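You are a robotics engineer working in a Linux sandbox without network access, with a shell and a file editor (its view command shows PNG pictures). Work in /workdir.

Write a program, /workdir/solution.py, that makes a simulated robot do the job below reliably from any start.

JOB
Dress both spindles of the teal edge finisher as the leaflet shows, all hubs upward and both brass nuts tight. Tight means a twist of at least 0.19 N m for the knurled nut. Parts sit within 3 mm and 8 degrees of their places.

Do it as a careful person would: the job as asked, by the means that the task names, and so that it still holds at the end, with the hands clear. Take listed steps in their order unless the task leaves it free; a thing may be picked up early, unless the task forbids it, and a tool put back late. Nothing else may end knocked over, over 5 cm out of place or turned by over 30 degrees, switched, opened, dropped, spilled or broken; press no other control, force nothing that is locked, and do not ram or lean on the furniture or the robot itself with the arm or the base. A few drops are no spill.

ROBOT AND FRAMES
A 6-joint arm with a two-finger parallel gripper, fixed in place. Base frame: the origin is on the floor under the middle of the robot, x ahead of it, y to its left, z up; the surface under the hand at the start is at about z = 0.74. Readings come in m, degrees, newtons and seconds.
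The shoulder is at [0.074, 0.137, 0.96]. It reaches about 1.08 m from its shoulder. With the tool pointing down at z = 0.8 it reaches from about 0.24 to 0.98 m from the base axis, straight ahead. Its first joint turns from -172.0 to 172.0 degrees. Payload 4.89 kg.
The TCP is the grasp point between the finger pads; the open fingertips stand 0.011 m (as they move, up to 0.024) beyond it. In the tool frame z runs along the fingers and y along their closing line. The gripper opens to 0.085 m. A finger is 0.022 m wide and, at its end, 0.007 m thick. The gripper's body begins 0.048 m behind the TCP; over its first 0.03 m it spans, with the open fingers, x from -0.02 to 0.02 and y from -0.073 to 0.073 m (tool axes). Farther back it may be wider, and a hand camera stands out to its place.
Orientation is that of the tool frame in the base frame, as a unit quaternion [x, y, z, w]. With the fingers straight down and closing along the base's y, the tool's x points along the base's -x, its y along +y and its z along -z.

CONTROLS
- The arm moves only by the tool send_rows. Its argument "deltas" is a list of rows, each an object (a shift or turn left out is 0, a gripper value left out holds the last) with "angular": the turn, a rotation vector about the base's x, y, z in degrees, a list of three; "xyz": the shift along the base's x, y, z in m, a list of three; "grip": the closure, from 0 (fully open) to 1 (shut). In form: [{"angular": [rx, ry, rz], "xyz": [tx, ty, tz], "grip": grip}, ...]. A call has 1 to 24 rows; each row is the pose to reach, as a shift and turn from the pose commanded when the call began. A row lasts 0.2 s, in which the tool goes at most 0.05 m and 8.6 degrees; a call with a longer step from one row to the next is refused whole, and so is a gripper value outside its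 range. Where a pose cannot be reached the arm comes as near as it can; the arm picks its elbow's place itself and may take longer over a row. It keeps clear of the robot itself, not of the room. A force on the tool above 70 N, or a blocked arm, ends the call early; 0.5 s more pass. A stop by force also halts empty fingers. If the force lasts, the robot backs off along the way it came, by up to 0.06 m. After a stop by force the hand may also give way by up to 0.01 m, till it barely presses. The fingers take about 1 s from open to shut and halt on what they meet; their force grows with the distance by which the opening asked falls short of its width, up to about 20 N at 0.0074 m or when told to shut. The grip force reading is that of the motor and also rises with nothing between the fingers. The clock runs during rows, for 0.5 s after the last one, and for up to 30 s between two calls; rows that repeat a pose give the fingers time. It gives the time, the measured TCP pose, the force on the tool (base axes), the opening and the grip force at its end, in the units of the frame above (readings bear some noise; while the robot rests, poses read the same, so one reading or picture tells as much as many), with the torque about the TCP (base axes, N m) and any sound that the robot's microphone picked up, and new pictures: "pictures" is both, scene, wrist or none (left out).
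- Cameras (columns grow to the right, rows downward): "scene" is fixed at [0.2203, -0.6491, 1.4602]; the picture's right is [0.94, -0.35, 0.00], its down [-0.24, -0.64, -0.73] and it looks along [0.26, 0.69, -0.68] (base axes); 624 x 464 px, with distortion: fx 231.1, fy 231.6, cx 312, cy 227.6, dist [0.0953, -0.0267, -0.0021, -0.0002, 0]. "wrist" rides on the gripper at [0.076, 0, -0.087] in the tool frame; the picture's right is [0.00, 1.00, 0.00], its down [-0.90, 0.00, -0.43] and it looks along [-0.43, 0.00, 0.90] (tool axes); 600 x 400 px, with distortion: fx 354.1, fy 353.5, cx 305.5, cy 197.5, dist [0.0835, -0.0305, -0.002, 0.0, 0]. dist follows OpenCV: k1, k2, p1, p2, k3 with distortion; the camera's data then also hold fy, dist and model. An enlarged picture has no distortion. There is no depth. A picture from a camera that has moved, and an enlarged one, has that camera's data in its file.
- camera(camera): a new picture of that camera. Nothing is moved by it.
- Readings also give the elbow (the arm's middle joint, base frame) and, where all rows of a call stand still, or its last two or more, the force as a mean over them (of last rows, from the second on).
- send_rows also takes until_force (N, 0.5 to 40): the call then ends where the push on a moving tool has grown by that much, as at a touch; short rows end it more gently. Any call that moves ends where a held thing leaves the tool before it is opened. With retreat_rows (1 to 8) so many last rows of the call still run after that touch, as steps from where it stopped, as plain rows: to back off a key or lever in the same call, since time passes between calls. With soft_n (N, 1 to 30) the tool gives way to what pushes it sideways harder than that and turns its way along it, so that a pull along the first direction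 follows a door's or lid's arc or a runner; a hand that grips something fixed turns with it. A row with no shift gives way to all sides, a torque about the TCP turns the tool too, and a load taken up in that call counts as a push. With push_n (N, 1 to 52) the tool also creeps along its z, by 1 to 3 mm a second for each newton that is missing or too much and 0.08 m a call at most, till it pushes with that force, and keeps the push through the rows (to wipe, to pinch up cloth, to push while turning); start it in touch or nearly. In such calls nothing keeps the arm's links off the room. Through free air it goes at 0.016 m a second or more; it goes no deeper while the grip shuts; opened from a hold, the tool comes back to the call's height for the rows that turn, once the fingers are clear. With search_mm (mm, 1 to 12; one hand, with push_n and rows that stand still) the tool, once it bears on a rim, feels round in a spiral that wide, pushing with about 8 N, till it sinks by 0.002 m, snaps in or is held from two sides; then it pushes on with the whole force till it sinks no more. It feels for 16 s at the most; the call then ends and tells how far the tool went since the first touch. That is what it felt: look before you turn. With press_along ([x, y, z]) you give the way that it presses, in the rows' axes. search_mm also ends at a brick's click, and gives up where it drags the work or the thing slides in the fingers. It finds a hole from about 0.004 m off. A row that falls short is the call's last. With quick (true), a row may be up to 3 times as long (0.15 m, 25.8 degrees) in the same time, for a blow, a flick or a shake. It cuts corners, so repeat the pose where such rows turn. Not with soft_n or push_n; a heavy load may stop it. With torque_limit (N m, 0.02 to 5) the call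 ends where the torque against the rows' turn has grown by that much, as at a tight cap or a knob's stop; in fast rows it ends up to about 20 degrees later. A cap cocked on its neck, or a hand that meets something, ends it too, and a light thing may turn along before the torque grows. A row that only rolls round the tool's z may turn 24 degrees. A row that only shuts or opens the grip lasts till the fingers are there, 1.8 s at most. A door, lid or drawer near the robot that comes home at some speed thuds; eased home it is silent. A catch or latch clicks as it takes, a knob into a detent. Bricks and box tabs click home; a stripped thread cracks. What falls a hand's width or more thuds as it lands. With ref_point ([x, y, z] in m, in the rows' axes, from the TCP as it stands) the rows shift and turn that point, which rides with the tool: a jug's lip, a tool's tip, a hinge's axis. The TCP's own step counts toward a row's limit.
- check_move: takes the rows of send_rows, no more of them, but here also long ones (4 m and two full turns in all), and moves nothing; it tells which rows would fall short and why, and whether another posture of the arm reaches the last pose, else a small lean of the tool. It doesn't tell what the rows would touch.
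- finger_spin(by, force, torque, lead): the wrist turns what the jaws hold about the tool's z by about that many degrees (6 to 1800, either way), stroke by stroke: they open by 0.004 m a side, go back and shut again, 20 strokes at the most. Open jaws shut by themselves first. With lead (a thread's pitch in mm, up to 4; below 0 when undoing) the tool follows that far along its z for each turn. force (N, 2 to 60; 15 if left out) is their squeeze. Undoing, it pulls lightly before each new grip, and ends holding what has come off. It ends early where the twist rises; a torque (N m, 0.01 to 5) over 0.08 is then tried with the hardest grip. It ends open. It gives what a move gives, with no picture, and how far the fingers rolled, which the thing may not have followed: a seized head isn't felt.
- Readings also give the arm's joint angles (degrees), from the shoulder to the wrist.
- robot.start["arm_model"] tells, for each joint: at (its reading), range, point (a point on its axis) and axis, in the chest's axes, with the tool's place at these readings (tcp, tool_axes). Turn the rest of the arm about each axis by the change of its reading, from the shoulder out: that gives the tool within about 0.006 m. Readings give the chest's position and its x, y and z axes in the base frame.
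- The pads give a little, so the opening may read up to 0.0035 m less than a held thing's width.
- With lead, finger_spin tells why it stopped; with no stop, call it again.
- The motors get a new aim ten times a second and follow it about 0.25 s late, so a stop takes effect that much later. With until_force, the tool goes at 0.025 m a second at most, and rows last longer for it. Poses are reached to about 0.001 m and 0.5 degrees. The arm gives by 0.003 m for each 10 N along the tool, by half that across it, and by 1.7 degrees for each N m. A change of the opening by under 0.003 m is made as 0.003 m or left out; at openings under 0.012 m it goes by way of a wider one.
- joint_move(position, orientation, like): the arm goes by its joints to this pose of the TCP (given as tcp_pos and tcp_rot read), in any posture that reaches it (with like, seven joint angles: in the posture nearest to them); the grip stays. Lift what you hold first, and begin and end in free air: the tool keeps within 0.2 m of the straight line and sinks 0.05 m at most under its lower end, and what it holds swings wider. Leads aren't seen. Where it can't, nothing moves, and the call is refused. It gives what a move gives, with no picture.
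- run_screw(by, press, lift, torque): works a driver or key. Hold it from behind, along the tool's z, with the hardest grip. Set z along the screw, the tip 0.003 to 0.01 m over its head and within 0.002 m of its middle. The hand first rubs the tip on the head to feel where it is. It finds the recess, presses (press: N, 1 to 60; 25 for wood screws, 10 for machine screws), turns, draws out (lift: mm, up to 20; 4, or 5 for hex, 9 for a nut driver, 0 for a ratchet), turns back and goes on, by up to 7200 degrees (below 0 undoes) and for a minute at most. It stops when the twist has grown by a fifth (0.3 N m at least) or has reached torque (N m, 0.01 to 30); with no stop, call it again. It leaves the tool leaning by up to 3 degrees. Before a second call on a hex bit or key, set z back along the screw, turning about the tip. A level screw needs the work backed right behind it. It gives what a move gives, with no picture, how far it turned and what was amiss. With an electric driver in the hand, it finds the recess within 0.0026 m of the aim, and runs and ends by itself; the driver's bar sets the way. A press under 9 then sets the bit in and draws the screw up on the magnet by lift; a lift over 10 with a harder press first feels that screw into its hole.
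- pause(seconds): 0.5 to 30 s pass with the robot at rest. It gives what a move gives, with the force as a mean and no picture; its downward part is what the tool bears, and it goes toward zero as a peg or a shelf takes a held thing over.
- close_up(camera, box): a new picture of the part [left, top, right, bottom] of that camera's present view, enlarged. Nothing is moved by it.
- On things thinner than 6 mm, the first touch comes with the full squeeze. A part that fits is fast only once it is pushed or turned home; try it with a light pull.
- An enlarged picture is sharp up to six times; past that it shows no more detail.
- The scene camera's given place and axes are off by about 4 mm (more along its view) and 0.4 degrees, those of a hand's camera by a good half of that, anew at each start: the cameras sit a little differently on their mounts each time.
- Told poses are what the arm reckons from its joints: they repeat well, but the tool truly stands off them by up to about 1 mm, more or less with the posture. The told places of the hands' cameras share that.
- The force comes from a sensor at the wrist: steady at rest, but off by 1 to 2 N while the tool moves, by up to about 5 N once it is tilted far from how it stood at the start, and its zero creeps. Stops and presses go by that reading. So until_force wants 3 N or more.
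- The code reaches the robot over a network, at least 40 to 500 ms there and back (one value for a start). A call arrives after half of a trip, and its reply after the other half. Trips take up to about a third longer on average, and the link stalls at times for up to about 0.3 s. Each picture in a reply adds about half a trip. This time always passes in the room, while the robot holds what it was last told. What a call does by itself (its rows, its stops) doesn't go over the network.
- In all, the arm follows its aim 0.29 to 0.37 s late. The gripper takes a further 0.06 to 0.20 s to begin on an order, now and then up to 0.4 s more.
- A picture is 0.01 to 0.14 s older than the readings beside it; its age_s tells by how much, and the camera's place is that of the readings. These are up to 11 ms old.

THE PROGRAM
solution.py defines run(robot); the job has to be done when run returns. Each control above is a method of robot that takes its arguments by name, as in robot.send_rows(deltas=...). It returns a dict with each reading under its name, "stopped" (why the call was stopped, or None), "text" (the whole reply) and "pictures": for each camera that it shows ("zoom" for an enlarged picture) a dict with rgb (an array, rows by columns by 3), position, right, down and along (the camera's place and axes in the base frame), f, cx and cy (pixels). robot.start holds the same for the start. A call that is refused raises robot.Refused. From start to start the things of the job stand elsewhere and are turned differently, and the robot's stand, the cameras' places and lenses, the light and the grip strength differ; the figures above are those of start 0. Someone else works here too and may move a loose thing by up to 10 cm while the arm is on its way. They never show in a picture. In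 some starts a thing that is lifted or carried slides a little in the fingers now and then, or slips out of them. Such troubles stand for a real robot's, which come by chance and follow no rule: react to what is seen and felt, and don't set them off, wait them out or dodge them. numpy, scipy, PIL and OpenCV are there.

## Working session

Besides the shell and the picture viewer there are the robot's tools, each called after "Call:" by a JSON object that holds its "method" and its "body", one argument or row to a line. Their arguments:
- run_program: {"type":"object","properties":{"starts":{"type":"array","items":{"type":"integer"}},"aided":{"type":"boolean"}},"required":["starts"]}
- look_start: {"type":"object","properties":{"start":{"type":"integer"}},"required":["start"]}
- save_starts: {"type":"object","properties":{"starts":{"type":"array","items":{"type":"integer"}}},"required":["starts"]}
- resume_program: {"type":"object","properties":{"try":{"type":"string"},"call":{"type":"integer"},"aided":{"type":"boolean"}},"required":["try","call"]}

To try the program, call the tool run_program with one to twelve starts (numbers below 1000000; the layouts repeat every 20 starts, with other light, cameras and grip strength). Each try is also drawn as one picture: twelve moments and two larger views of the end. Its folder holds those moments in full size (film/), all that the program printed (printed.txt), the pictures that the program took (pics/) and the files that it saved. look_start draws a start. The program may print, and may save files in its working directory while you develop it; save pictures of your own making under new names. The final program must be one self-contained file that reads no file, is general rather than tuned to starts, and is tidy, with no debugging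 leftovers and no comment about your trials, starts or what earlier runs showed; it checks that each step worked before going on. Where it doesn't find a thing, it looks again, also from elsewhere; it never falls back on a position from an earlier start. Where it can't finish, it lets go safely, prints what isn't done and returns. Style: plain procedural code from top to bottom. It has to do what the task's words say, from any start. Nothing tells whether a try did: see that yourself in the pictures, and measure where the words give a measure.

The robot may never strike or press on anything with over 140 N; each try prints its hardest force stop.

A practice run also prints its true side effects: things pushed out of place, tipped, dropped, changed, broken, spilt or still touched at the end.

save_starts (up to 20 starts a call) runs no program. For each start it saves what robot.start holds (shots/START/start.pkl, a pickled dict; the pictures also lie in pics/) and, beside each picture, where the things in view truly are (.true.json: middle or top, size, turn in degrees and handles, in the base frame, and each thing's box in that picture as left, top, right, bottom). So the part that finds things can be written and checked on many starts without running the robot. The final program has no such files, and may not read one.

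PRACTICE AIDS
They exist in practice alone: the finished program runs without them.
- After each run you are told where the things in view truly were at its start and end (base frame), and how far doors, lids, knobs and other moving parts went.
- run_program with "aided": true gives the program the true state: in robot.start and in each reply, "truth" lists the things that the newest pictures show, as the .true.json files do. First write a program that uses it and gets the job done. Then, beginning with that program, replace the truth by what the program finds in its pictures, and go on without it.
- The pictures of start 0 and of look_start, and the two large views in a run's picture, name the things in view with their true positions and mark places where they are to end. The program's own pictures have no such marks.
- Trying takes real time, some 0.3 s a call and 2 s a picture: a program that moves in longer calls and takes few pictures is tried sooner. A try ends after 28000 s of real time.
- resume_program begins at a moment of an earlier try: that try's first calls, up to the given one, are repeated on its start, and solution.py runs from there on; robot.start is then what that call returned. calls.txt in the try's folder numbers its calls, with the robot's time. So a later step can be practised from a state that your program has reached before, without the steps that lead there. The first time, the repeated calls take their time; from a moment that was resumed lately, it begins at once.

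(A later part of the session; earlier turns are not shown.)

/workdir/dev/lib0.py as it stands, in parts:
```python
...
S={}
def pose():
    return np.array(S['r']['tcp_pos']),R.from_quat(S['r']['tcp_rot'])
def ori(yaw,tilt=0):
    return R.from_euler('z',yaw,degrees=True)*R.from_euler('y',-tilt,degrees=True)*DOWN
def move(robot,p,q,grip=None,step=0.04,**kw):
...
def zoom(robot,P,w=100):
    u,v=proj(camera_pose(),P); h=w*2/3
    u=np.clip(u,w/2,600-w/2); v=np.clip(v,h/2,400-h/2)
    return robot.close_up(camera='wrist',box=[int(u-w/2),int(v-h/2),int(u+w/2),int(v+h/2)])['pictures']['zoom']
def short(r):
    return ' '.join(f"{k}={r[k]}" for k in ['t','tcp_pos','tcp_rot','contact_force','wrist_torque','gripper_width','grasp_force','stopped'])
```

Call:
{"method": "run_program", "body": {
  "starts": [0],
  "aided": true
}}

```text
start 0: the program ran to its end; ended at 56 s after 50 calls; force stops 0; side effects: none; picture: runs/005_start0/film.png
truly, at the start (base frame, m): steel flange middle [0.669, 0.329, 0.747], turned 99.0 degrees; bristle wheel middle [0.793, 0.29, 0.755], turned 97.0 degrees; grooved burnisher middle [0.508, 0.22, 0.754], turned -126.0 degrees; steel flange middle [0.862, 0.05, 0.747], turned 63.0 degrees; cotton wheel middle [0.509, -0.079, 0.754], turned 144.0 degrees; felt wheel middle [0.64, -0.257, 0.753], turned 19.0 degrees; spacer middle [0.839, -0.142, 0.746], turned -151.0 degrees; knurled nut middle [0.774, 0.468, 0.748], turned -72.0 degrees; knurled nut middle [0.57, 0.051, 0.748], turned 68.0 degrees
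truly, at the end (base frame, m): steel flange middle [0.669, 0.329, 0.747], turned 99.0 degrees; bristle wheel middle [0.793, 0.29, 0.755], turned 97.0 degrees; grooved burnisher middle [0.508, 0.22, 0.754], turned -126.0 degrees; steel flange middle [0.862, 0.05, 0.747], turned 63.0 degrees; cotton wheel middle [0.509, -0.079, 0.754], turned 144.0 degrees; felt wheel middle [0.64, -0.257, 0.753], turned 19.0 degrees; spacer middle [0.839, -0.142, 0.746], turned -151.0 degrees; knurled nut middle [0.774, 0.468, 0.748], turned -72.0 degrees; knurled nut middle [0.57, 0.051, 0.748], turned 68.0 degrees
t=4.0 tcp_pos=[0.7186, 0.3285, 0.9008] tcp_rot=[0.001, 1.0, -0.001, 0.002] contact_force=[0.1, -0.8, 0.8] wrist_torque=[0.15, 0.01, -0.01] gripper_width=0.0852 grasp_force=0.1 stopped=None
t=8.3 tcp_pos=[0.8426, 0.2904, 0.8996] tcp_rot=[0.0, 1.0, -0.001, 0.002] contact_force=[0.0, -0.8, 0.4] wrist_torque=[0.14, 0.01, -0.01] gripper_width=0.0852 grasp_force=0.0 stopped=None
t=13.5 tcp_pos=[0.5576, 0.2207, 0.9005] tcp_rot=[0.0, 1.0, -0.001, 0.0] contact_force=[-0.3, -0.9, 0.2] wrist_torque=[0.14, -0.04, -0.02] gripper_width=0.0852 grasp_force=0.2 stopped=None
t=18.7 tcp_pos=[0.5586, -0.0789, 0.9003] tcp_rot=[0.0, 1.0, -0.001, -0.001] contact_force=[-0.1, -0.6, 0.7] wrist_torque=[0.12, -0.01, -0.01] gripper_width=0.0852 grasp_force=0.0 stopped=None
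t=23.4 tcp_pos=[0.6901, -0.2566, 0.9] tcp_rot=[0.0, 1.0, 0.0, -0.002] contact_force=[0.2, -0.5, 0.8] wrist_torque=[0.09, 0.04, 0.0] gripper_width=0.0852 grasp_force=0.1 stopped=None
t=28.1 tcp_pos=[0.8894, -0.1417, 0.8999] tcp_rot=[0.0, 1.0, 0.003, 0.003] contact_force=[0.3, -0.6, 0.4] wrist_torque=[0.1, 0.07, -0.02] gripper_width=0.0852 grasp_force=0.1 stopped=None
t=33.5 tcp_pos=[0.6199, 0.0506, 0.9] tcp_rot=[0.0, 1.0, -0.001, -0.001] contact_force=[-0.5, -0.8, 0.5] wrist_torque=[0.13, -0.09, -0.01] gripper_width=0.0852 grasp_force=0.1 stopped=None
t=37.4 tcp_pos=[0.6906, 0.1579, 0.9394] tcp_rot=[0.499, 0.866, -0.002, 0.003] contact_force=[0.2, -1.2, 0.1] wrist_torque=[0.19, 0.02, 0.0] gripper_width=0.0852 grasp_force=0.1 stopped=None
t=40.0 tcp_pos=[0.69, 0.1583, 0.9401] tcp_rot=[0.0, 1.0, 0.002, -0.004] contact_force=[0.2, -0.8, 0.6] wrist_torque=[0.11, 0.02, -0.01] gripper_width=0.0852 grasp_force=0.0 stopped=None
t=42.6 tcp_pos=[0.6897, 0.1577, 0.9401] tcp_rot=[-0.499, 0.866, 0.002, 0.001] contact_force=[-0.1, -0.5, 0.2] wrist_torque=[0.09, 0.01, -0.01] gripper_width=0.0852 grasp_force=0.1 stopped=None
t=47.8 tcp_pos=[0.6896, -0.0001, 0.9403] tcp_rot=[0.501, 0.866, 0.0, 0.001] contact_force=[0.2, -0.5, -0.1] wrist_torque=[0.1, 0.04, -0.01] gripper_width=0.0852 grasp_force=0.1 stopped=None
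t=50.5 tcp_pos=[0.6903, -0.0001, 0.9399] tcp_rot=[-0.003, 1.0, -0.002, 0.003] contact_force=[0.2, -1.2, 0.8] wrist_torque=[0.21, 0.04, -0.02] gripper_width=0.0852 grasp_force=0.2 stopped=None
t=53.1 tcp_pos=[0.6902, 0.0001, 0.9397] tcp_rot=[-0.498, 0.867, -0.001, -0.001] contact_force=[-0.3, -1.2, 0.3] wrist_torque=[0.18, -0.05, 0.0] gripper_width=0.0852 grasp_force=0.2 stopped=None
```

```bash
cd /workdir; cat > dev/sheet.py <<'E'
import cv2,glob,sys,numpy as np
def sheet(files,out,cols=3,size=(600,400)):
    ims=[]
    for f in files:
        im=cv2.resize(cv2.imread(f),size,interpolation=cv2.INTER_AREA)
        cv2.putText(im,'/'.join(f.split('/')[-3::2]),(5,20),0,0.5,(0,0,255),1)
        ims.append(im)
    while len(ims)%cols: ims.append(ims[0]*0)
    cv2.imwrite(out,np.vstack([np.hstack(ims[i:i+cols]) for i in range(0,len(ims),cols)]))
if __name__=='__main__':
    sheet(sys.argv[3:],sys.argv[1],int(sys.argv[2]))
E
ls runs/005_start0/pics/*.png; python3 dev/sheet.py dev/a.png 3 $(ls runs/005_start0/pics/*zoom.png | head -7);  python3 dev/sheet.py dev/b.png 3 $(ls runs/005_start0/pics/*zoom.png | tail -8) $(ls runs/005_start0/pics/*wrist.png | tail -4)
```

```text
runs/005_start0/pics/000_scene.png
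runs/005_start0/pics/000_wrist.png
runs/005_start0/pics/003_zoom.png
runs/005_start0/pics/008_zoom.png
runs/005_start0/pics/013_zoom.png
runs/005_start0/pics/018_zoom.png
runs/005_start0/pics/023_zoom.png
runs/005_start0/pics/027_zoom.png
runs/005_start0/pics/032_zoom.png
runs/005_start0/pics/036_wrist.png
runs/005_start0/pics/037_zoom.png
runs/005_start0/pics/040_wrist.png
runs/005_start0/pics/041_zoom.png
runs/005_start0/pics/043_wrist.png
runs/005_start0/pics/044_zoom.png
runs/005_start0/pics/047_zoom.png
runs/005_start0/pics/049_wrist.png
runs/005_start0/pics/050_zoom.png
runs/005_start0/pics/053_wrist.png
runs/005_start0/pics/054_zoom.png
runs/005_start0/pics/056_wrist.png
runs/005_start0/pics/057_zoom.png
runs/005_start0/pics/060_zoom.png
```

View /workdir/dev/a.png

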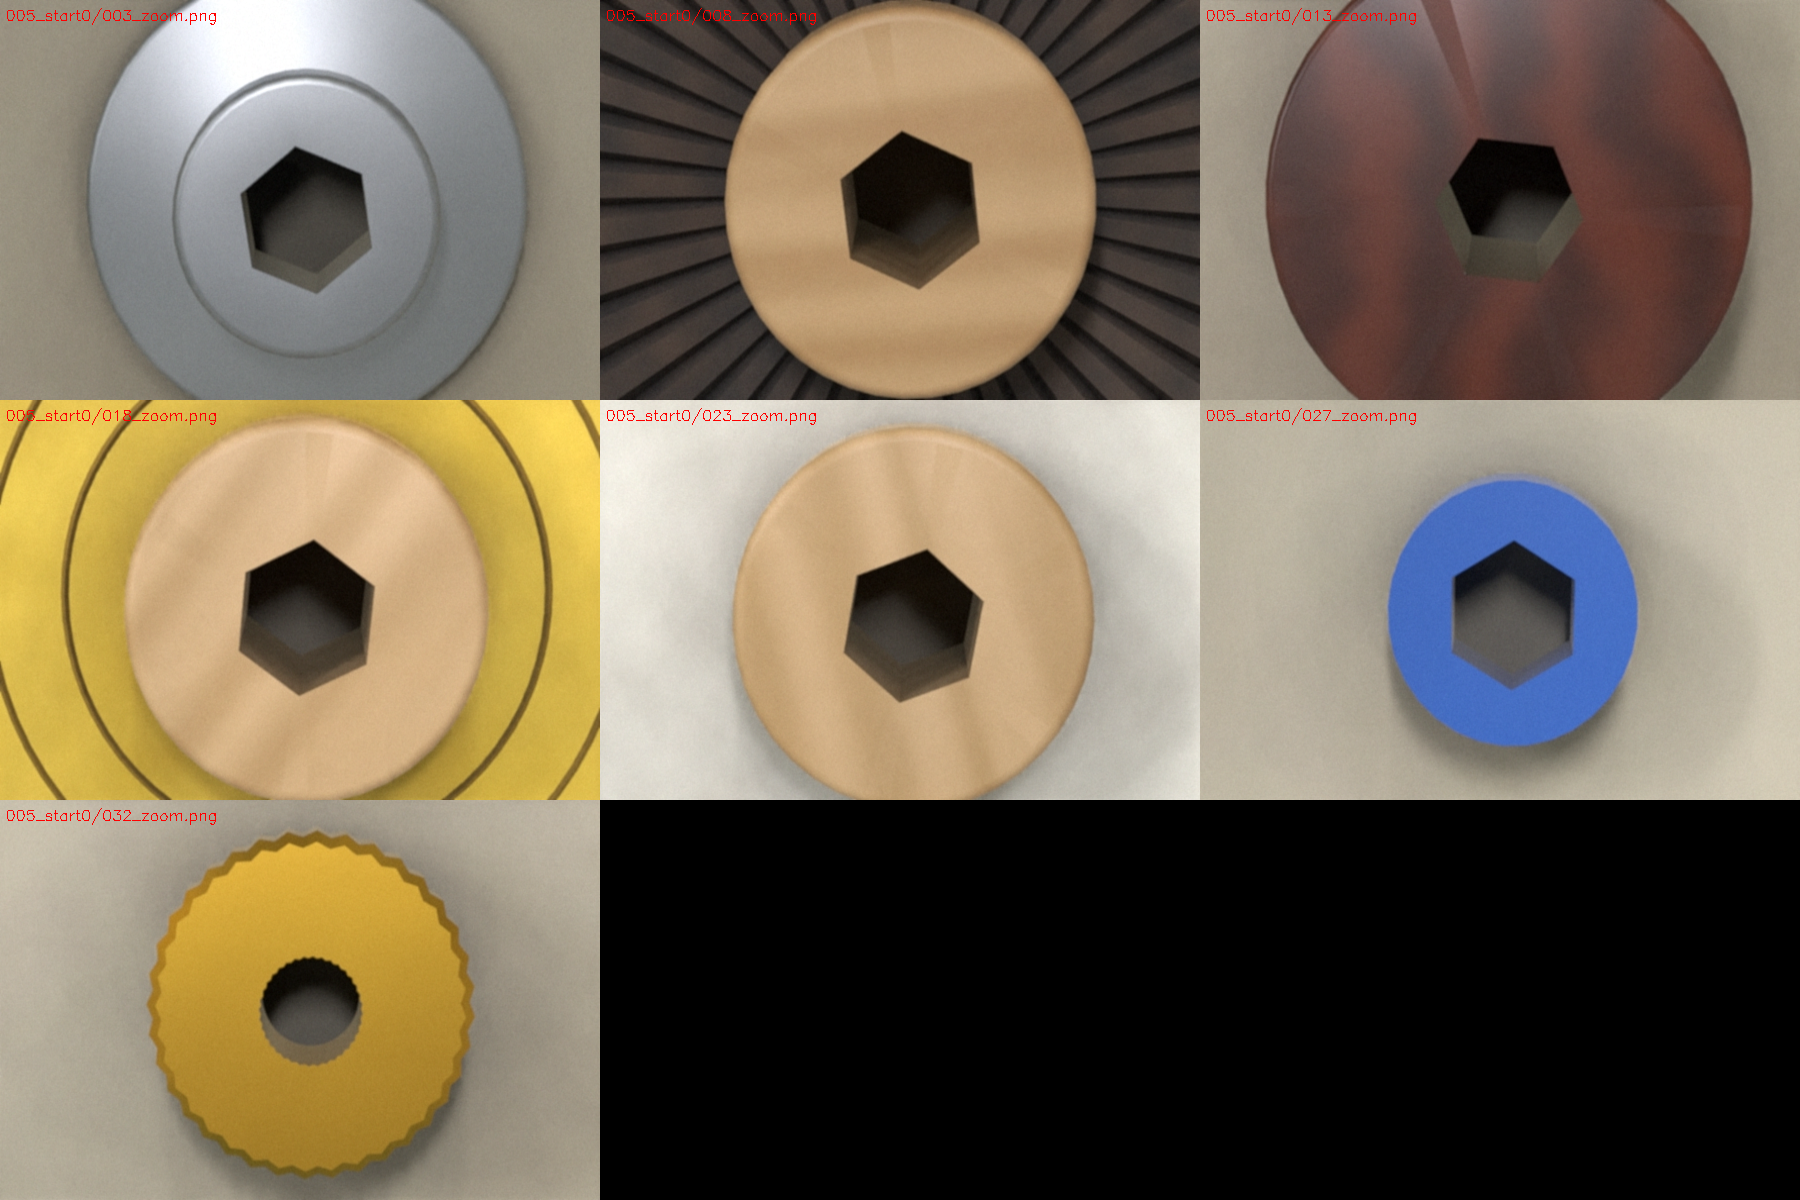

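View /workdir/dev/b.png

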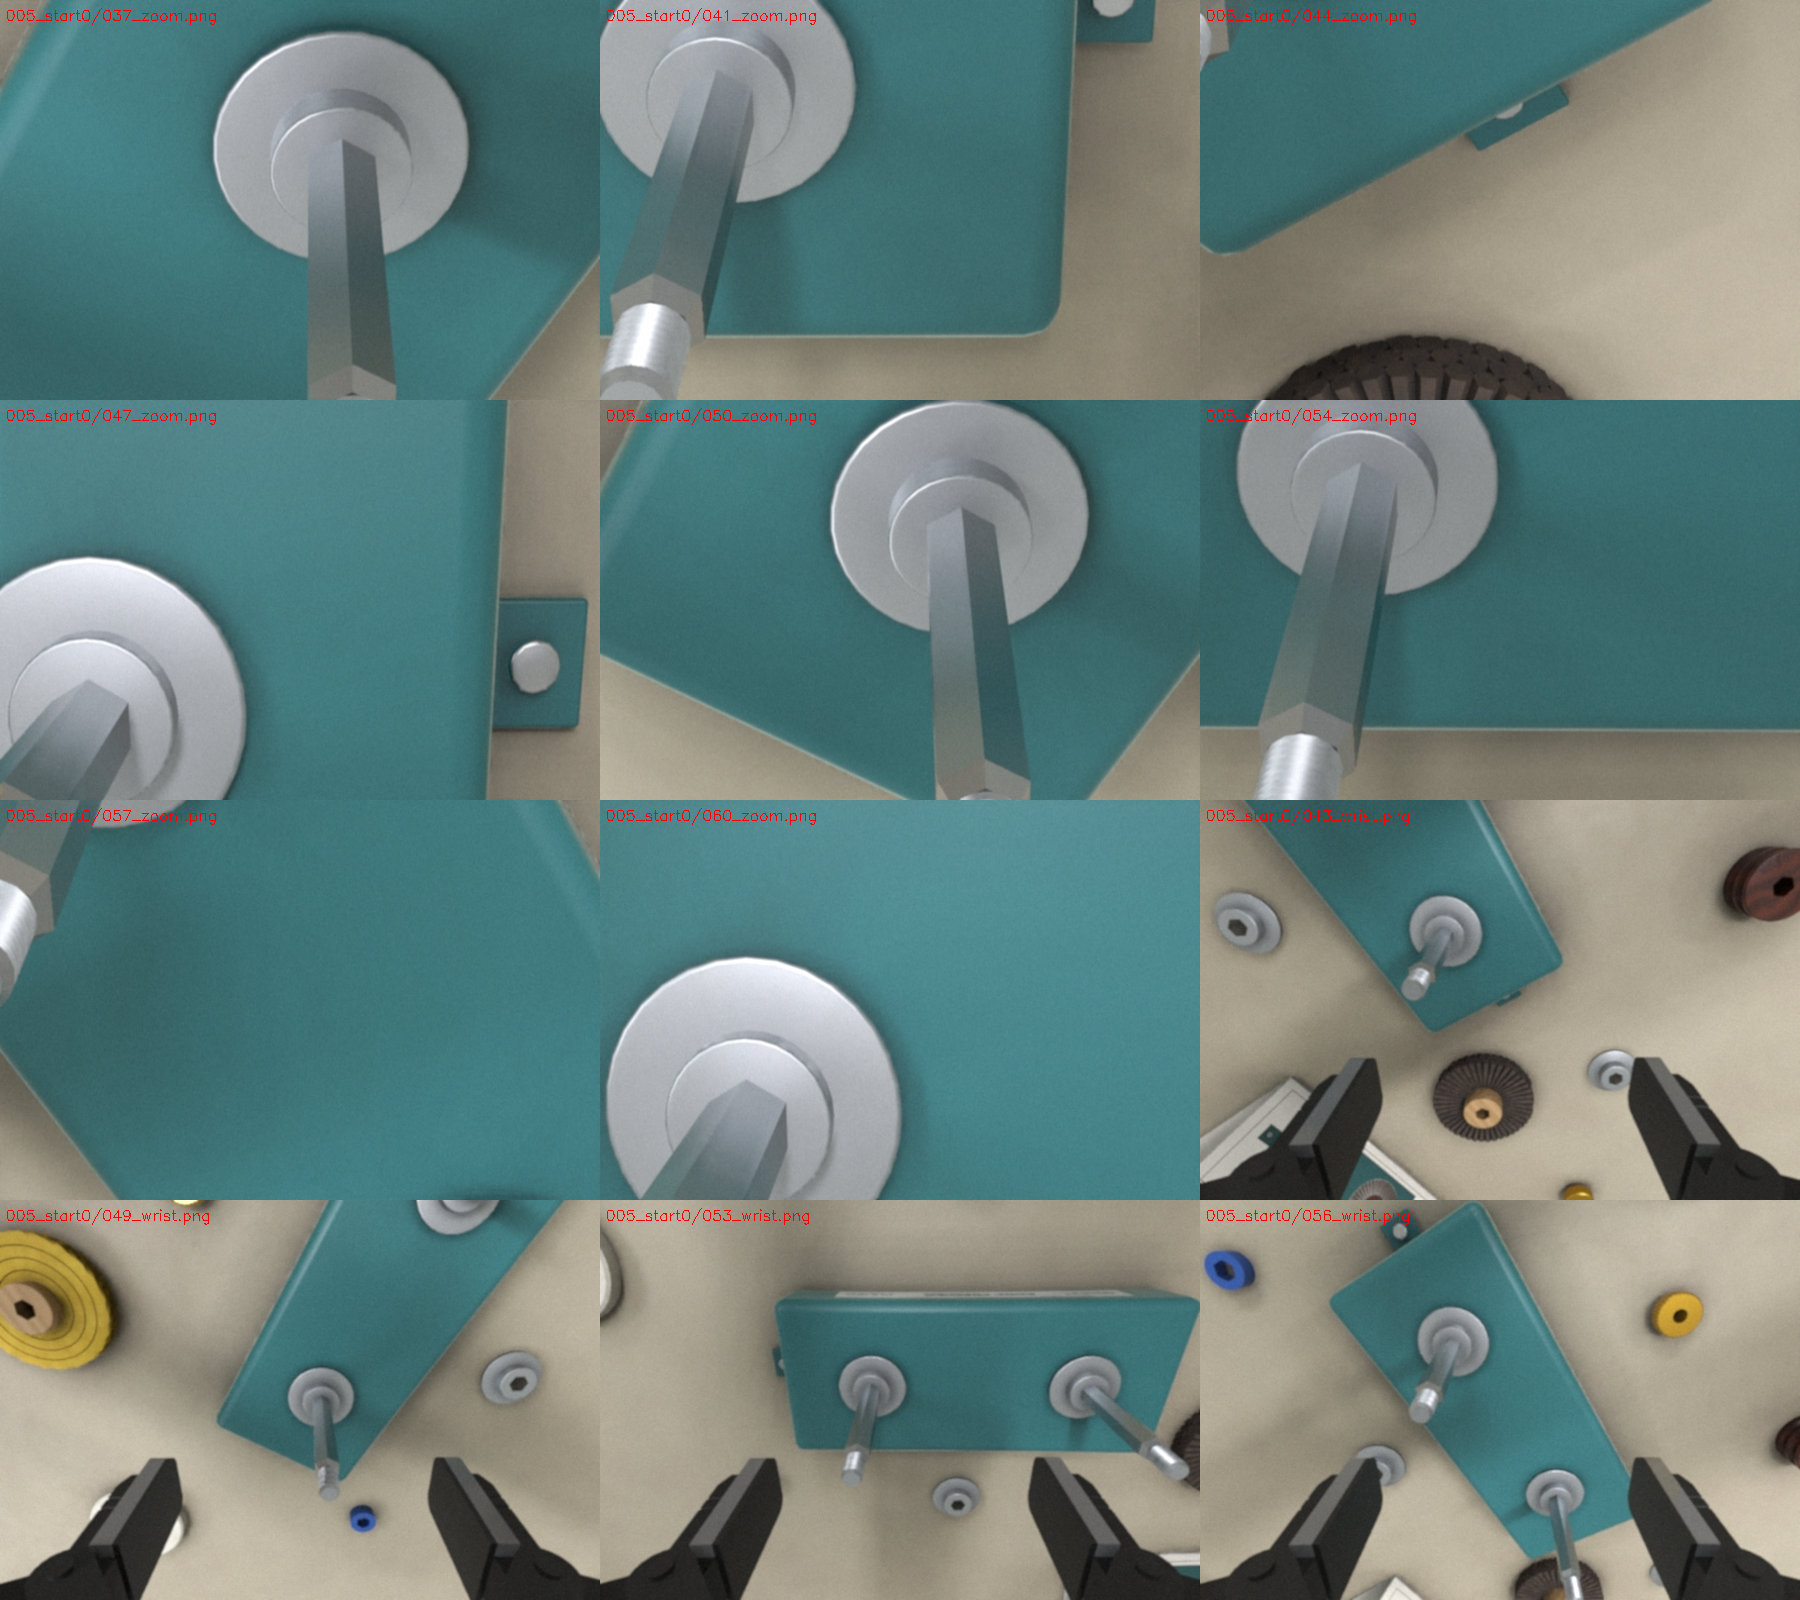

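```bash
cd /workdir; cat > dev/geo.py <<'E'
import json,cv2,numpy as np
def load(f):
    c=json.load(open(f.replace('.png','.json')))
    for k in ('position','right','down','along'): c[k]=np.array(c[k])
    c['rgb']=cv2.imread(f)[:,:,::-1].copy()
    return c
def axes(c): return np.array([c['right'],c['down'],c['along']])
def project(c,P):
    d=(np.asarray(P)-c['position'])@axes(c).T
    x,y=d[...,0]/d[...,2],d[...,1]/d[...,2]
    if 'dist' in c:
        k1,k2,p1,p2,k3=c['dist']; r2=x*x+y*y; k=1+k1*r2+k2*r2**2+k3*r2**3
        x,y=x*k+2*p1*x*y+p2*(r2+2*x*x),y*k+p1*(r2+2*y*y)+2*p2*x*y
    return np.stack([c['cx']+c['f']*x,c['cy']+c.get('fy',c['f'])*y],-1)
def ray(c,uv):
    K=np.array([[c['f'],0,c['cx']],[0,c.get('fy',c['f']),c['cy']],[0,0,1.]])
    n=cv2.undistortPoints(np.array(uv,float).reshape(-1,1,2),K,np.array(c.get('dist',[0]*5),float)).reshape(-1,2)
    d=np.c_[n,np.ones(len(n))]@axes(c)
    return d/np.linalg.norm(d,axis=1)[:,None]
def onz(c,uv,z):
    d=ray(c,uv); return c['position']+d*((z-c['position'][2])/d[:,2])[:,None]
def tri(obs):
    A=np.zeros((3,3)); b=np.zeros(3)
    for c,uv in obs:
        d=ray(c,uv)[0]; M=np.eye(3)-np.outer(d,d); A+=M; b+=M@c['position']
    P=np.linalg.solve(A,b)
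    return P,[np.round(project(c,P)-uv,1) for c,uv in obs]
def ortho(c,xy,z,half,res):
    n=int(round(half/res)); g=(np.arange(2*n+1)-n)*res
    X,Y=np.meshgrid(g+xy[0],g+xy[1])
    uv=project(c,np.stack([X,Y,np.full_like(X,z)],-1)).astype(np.float32)
    return cv2.remap(c['rgb'],uv[...,0],uv[...,1],cv2.INTER_LINEAR)
E
python3 - <<'E'
import sys; sys.path.insert(0,'dev')
from geo import *
L=lambda n: load(f'runs/005_start0/pics/{n}.png')
print(tri([(L('049_wrist'),(330,292)),(L('053_wrist'),(251,277)),(L('056_wrist'),(221,213))]))
print(tri([(L('043_wrist'),(213,190)),(L('053_wrist'),(579,270))]))
print('collar',tri([(L('049_wrist'),(321,197)),(L('053_wrist'),(272,186)),(L('056_wrist'),(253,141))]))
print('collar',tri([(L('043_wrist'),(246,131)),(L('053_wrist'),(485,187)),(L('056_wrist'),(355,292))]))
print('hex base corner',tri([(L('050_zoom'),(361,108)),(L('054_zoom'),(163,63)),(L('060_zoom'),(147,280))]))
print('hex base corner',tri([(L('041_zoom'),(117,70)),(L('047_zoom'),(89,280))]))
# parts
for n,z,pts in [('003_zoom',0.754,[(296,147),(317,293),(174,215),(440,215)]),('008_zoom',0.77,[(302,131),(319,289),(126,200),(496,200)]),('013_zoom',.768,[(279,138),(338,282),(68,200),(552,200)]),('018_zoom',.768,[(314,140),(300,295),(126,215),(489,215)]),('023_zoom',.766,[(327,149),(300,302),(133,222),(494,222)]),('027_zoom',.752,[(315,141),(312,288),(188,213),(438,213)]),('032_zoom',.756,[(311,157),(311,265),(148,205),(474,205)])]:
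    P=onz(L(n),pts,z); d=P[1]-P[0]
    print(n,'centre',((P[0]+P[1])/2).round(4),'across corners',np.linalg.norm(d).round(4),'ang',np.degrees(np.arctan2(d[1],d[0])).round(1)%60,'hub',np.linalg.norm(P[2]-P[3]).round(4))
E
```

```text
(array([ 0.71652819, -0.02455751,  0.898138  ]), [array([-0.3,  0.1]), array([0.7, 0.4]), array([-0.1, -0.5])])
(array([0.71815054, 0.12622061, 0.88742651]), [array([-0.7,  0.2]), array([ 0.3, -0.6])])
collar (array([ 0.71704161, -0.02471475,  0.79548053]), [array([ 0.1, -0.1]), array([-0.2,  0. ]), array([0.1, 0.1])])
collar (array([0.7174208 , 0.12581753, 0.79379143]), [array([-0.2, -0.2]), array([ 0.2, -0.8]), array([-0.4,  0.4])])
hex base corner (array([ 0.71594383, -0.02499828,  0.79317919]), [array([-7.5,  0.6]), array([ 1.4, -2.3]), array([3.8, 9.9])])
hex base corner (array([0.71296368, 0.12504955, 0.80063259]), [array([0.3, 0. ]), array([-0.4,  0. ])])
003_zoom centre [0.6716 0.3289 0.754 ] across corners 0.0146 ang 8.6 hub 0.0276
008_zoom centre [0.7948 0.2904 0.77  ] across corners 0.0147 ang 6.4 hub 0.0357
013_zoom centre [0.5098 0.2201 0.768 ] across corners 0.0147 ang 23.1 hub 0.0474
018_zoom centre [ 0.5112 -0.0791  0.768 ] across corners 0.0146 ang 54.6 hub 0.0356
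023_zoom centre [ 0.6429 -0.2569  0.766 ] across corners 0.0147 ang 49.5 hub 0.0357
027_zoom centre [ 0.8413 -0.1416  0.752 ] across corners 0.0146 ang 58.7 hub 0.026
032_zoom centre [0.5718 0.0515 0.756 ] across corners 0.0106 ang 0.1 hub 0.0335
```

View /workdir/dev/m_wrist0.png

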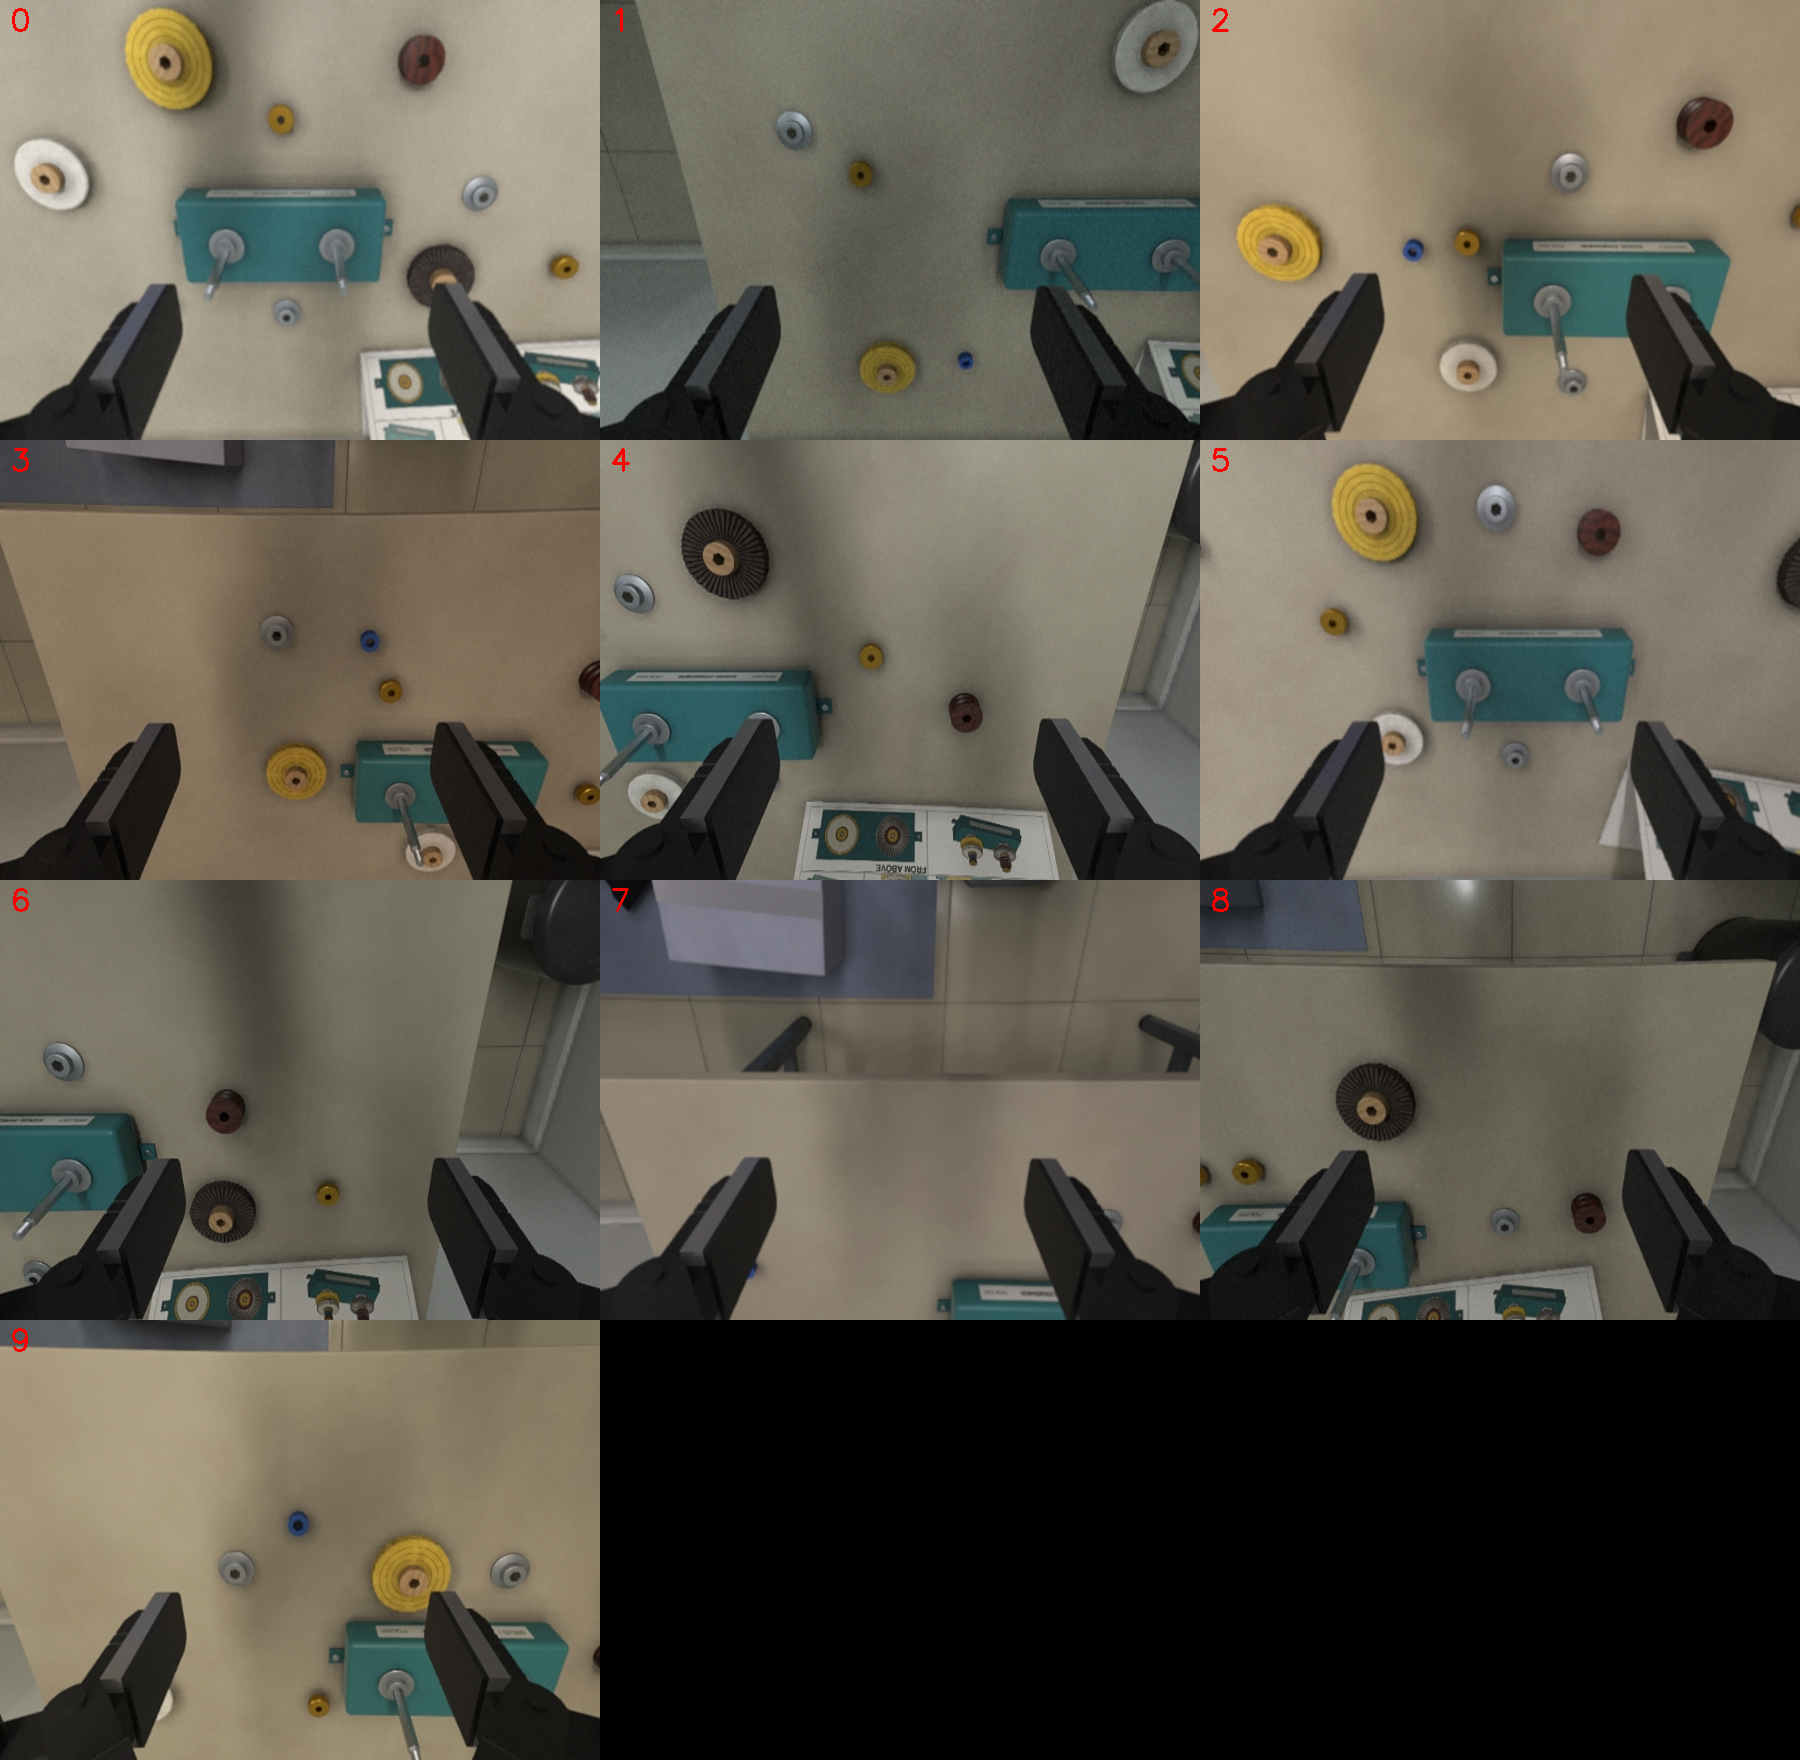

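View /workdir/dev/m_wrist1.png

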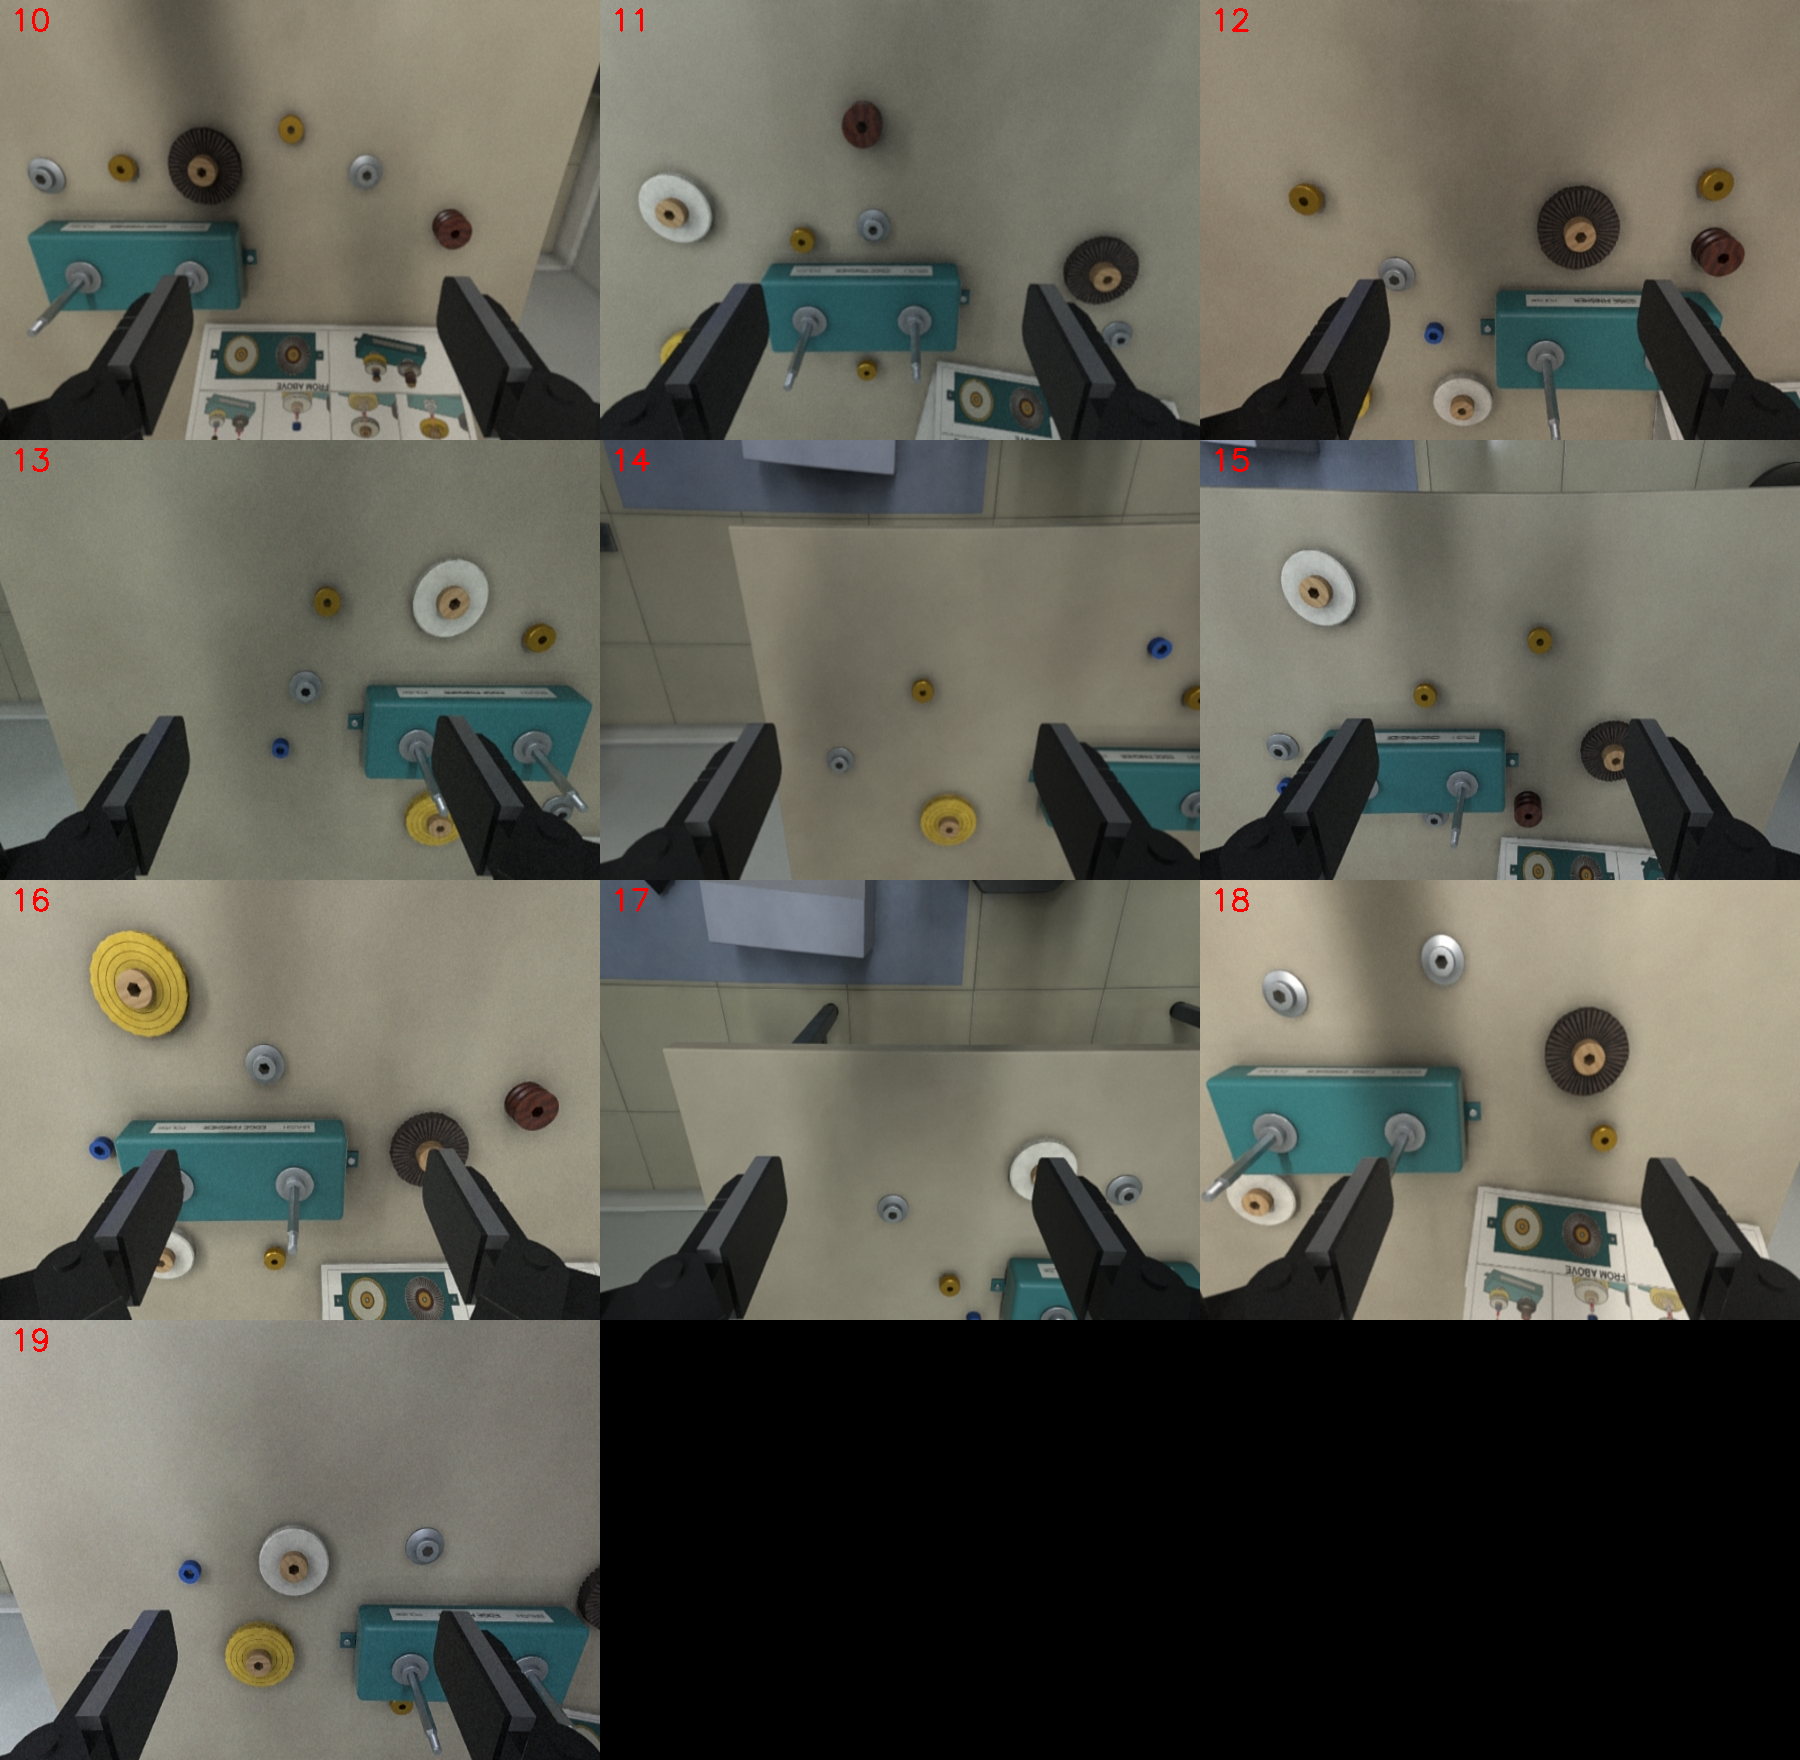

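```bash
cd /workdir; cat dev/lib0.py > solution.py; cat >> solution.py <<'E'
def grip(robot,g,n=5):
    S['r']=robot.send_rows(deltas=[{'grip':g}]*n); return S['r']
def scene_zoom(robot,P,w=110):
    c=robot.start['pictures']['scene']
    d=np.array(P)-c['position']; z=d@c['along']
    x,y=d@c['right']/z,d@c['down']/z
    r2=x*x+y*y; k=1+0.0953*r2-0.0267*r2*r2
    u,v=c['cx']+c['f']*x*k,c['cy']+c['f']*y*k
    robot.close_up(camera='scene',box=[int(u-w/2),int(v-w*.37),int(u+w/2),int(v+w*.37)])
def run(robot):
    S['r']=robot.start
    for P in ([0.716,0.126,0.794],[0.716,-0.0245,0.794]):
        P=np.array(P)
        for yaw,tilt,d in ((0,0,[0.03,0,0.16]),(-90,0,[0,-0.03,0.16]),(90,0,[0,0.03,0.16]),(0,20,[0.0,0,0.16]),(0,0,[0.05,0,0.3])):
            r=move(robot,P+d,ori(yaw,tilt))
            print(short(r))
            zoom(robot,P,130)
    move(robot,[0.45,-0.35,0.95],ori(0))
    for g in (0,0.2,0.4,0.55,0.7,0.85,1.0):
        move(robot,[0.45,-0.35,0.78],ori(0),grip=g)
        r=grip(robot,g); print('g',g,short(r))
        r=move(robot,[0.45,-0.35,0.745],ori(0),step=0.002,until_force=4); print('  touch',short(r))
        r=robot.pause(seconds=0.6); S['r']=r; print('  pause',short(r))
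    move(robot,[0.42,-0.33,1.1],ori(0),grip=0.5)
    # side views of the hand
    c=robot.start['pictures']['scene']['position']
    for yaw in (-30,60):
        r=move(robot,[0.42,-0.33,1.1],ori(yaw,0)); print(short(r))
        scene_zoom(robot,[0.42,-0.33,1.18],150)
    move(robot,[0.42,-0.33,1.25],ori(-30,0))
    scene_zoom(robot,[0.42,-0.33,1.33],170)
    for x,y,t in ((0.96,-0.49,25),(0.96,-0.49,30),(0.96,-0.49,35)):
        p0,q0=pose(); q=ori(-28,t)
        print(robot.check_move(deltas=[{'xyz':list(np.array([x,y,0.765])-p0),'angular':list(np.degrees((q*q0.inv()).as_rotvec()))}]))
E
```

```text
(no output)
```

Call:
{"method": "run_program", "body": {
  "starts": [0],
  "aided": true
}}

```text
start 0: the program crashed; ended at 1237 s after 1115 calls; force stops 0; side effects: none; picture: runs/006_start0/film.png
truly, at the start (base frame, m): steel flange middle [0.669, 0.329, 0.747], turned 99.0 degrees; bristle wheel middle [0.793, 0.29, 0.755], turned 97.0 degrees; grooved burnisher middle [0.508, 0.22, 0.754], turned -126.0 degrees; steel flange middle [0.862, 0.05, 0.747], turned 63.0 degrees; cotton wheel middle [0.509, -0.079, 0.754], turned 144.0 degrees; felt wheel middle [0.64, -0.257, 0.753], turned 19.0 degrees; spacer middle [0.839, -0.142, 0.746], turned -151.0 degrees; knurled nut middle [0.774, 0.468, 0.748], turned -72.0 degrees; knurled nut middle [0.57, 0.051, 0.748], turned 68.0 degrees
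truly, at the end (base frame, m): steel flange middle [0.669, 0.329, 0.747], turned 99.0 degrees; bristle wheel middle [0.793, 0.29, 0.755], turned 97.0 degrees; grooved burnisher middle [0.508, 0.22, 0.754], turned -126.0 degrees; steel flange middle [0.862, 0.05, 0.747], turned 63.0 degrees; cotton wheel middle [0.509, -0.079, 0.754], turned 144.0 degrees; felt wheel middle [0.64, -0.257, 0.753], turned 19.0 degrees; spacer middle [0.839, -0.142, 0.746], turned -151.0 degrees; knurled nut middle [0.774, 0.468, 0.748], turned -72.0 degrees; knurled nut middle [0.57, 0.051, 0.748], turned 68.0 degrees
56, in run
    r=move(robot,[0.45,-0.35,0.745],ori(0),step=0.002,until_force=4); print('  touch',short(r))
  File "solution.py", line 14, in move
    move(robot,p0+d/2,R.from_rotvec(np.radians(rv/2))*q0,grip,step); return move(robot,p,q,grip,step,**kw)
                                                                            ~~~~^^^^^^^^^^^^^^^^^^^^^^^^^^
  File "solution.py", line 14, in move
    move(robot,p0+d/2,R.from_rotvec(np.radians(rv/2))*q0,grip,step); return move(robot,p,q,grip,step,**kw)
                                                                            ~~~~^^^^^^^^^^^^^^^^^^^^^^^^^^
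  File "solution.py", line 14, in move
    move(robot,p0+d/2,R.from_rotvec(np.radians(rv/2))*q0,grip,step); return move(robot,p,q,grip,step,**kw)
                                                                            ~~~~^^^^^^^^^^^^^^^^^^^^^^^^^^
  [Previous line repeated 984 more times]
  File "solution.py", line 19, in move
    S['r']=robot.send_rows(deltas=rows,**kw)
           ~~~~~~~~~~~~~~~^^^^^^^^^^^^^^^^^^
    ~~~~~~~~~^^^^^^^^^^^^^^^^^^^^^^^^^^^^^^^^^^^^^^^^^^^^^^^^^^^^^^^^^^^^^^^^^^^^^^^^^^^^^^^^^^^^
    for chunk in iterable:
                 ^^^^^^^^
    yield from _iterencode_dict(o, _current_indent_level)
    yield from chunks
    yield from chunks
    yield from chunks
    yield from chunks
    yield buf + _floatstr(value)
                ~~~~~~~~~^^^^^^^
RecursionError: maximum recursion depth exceeded
```

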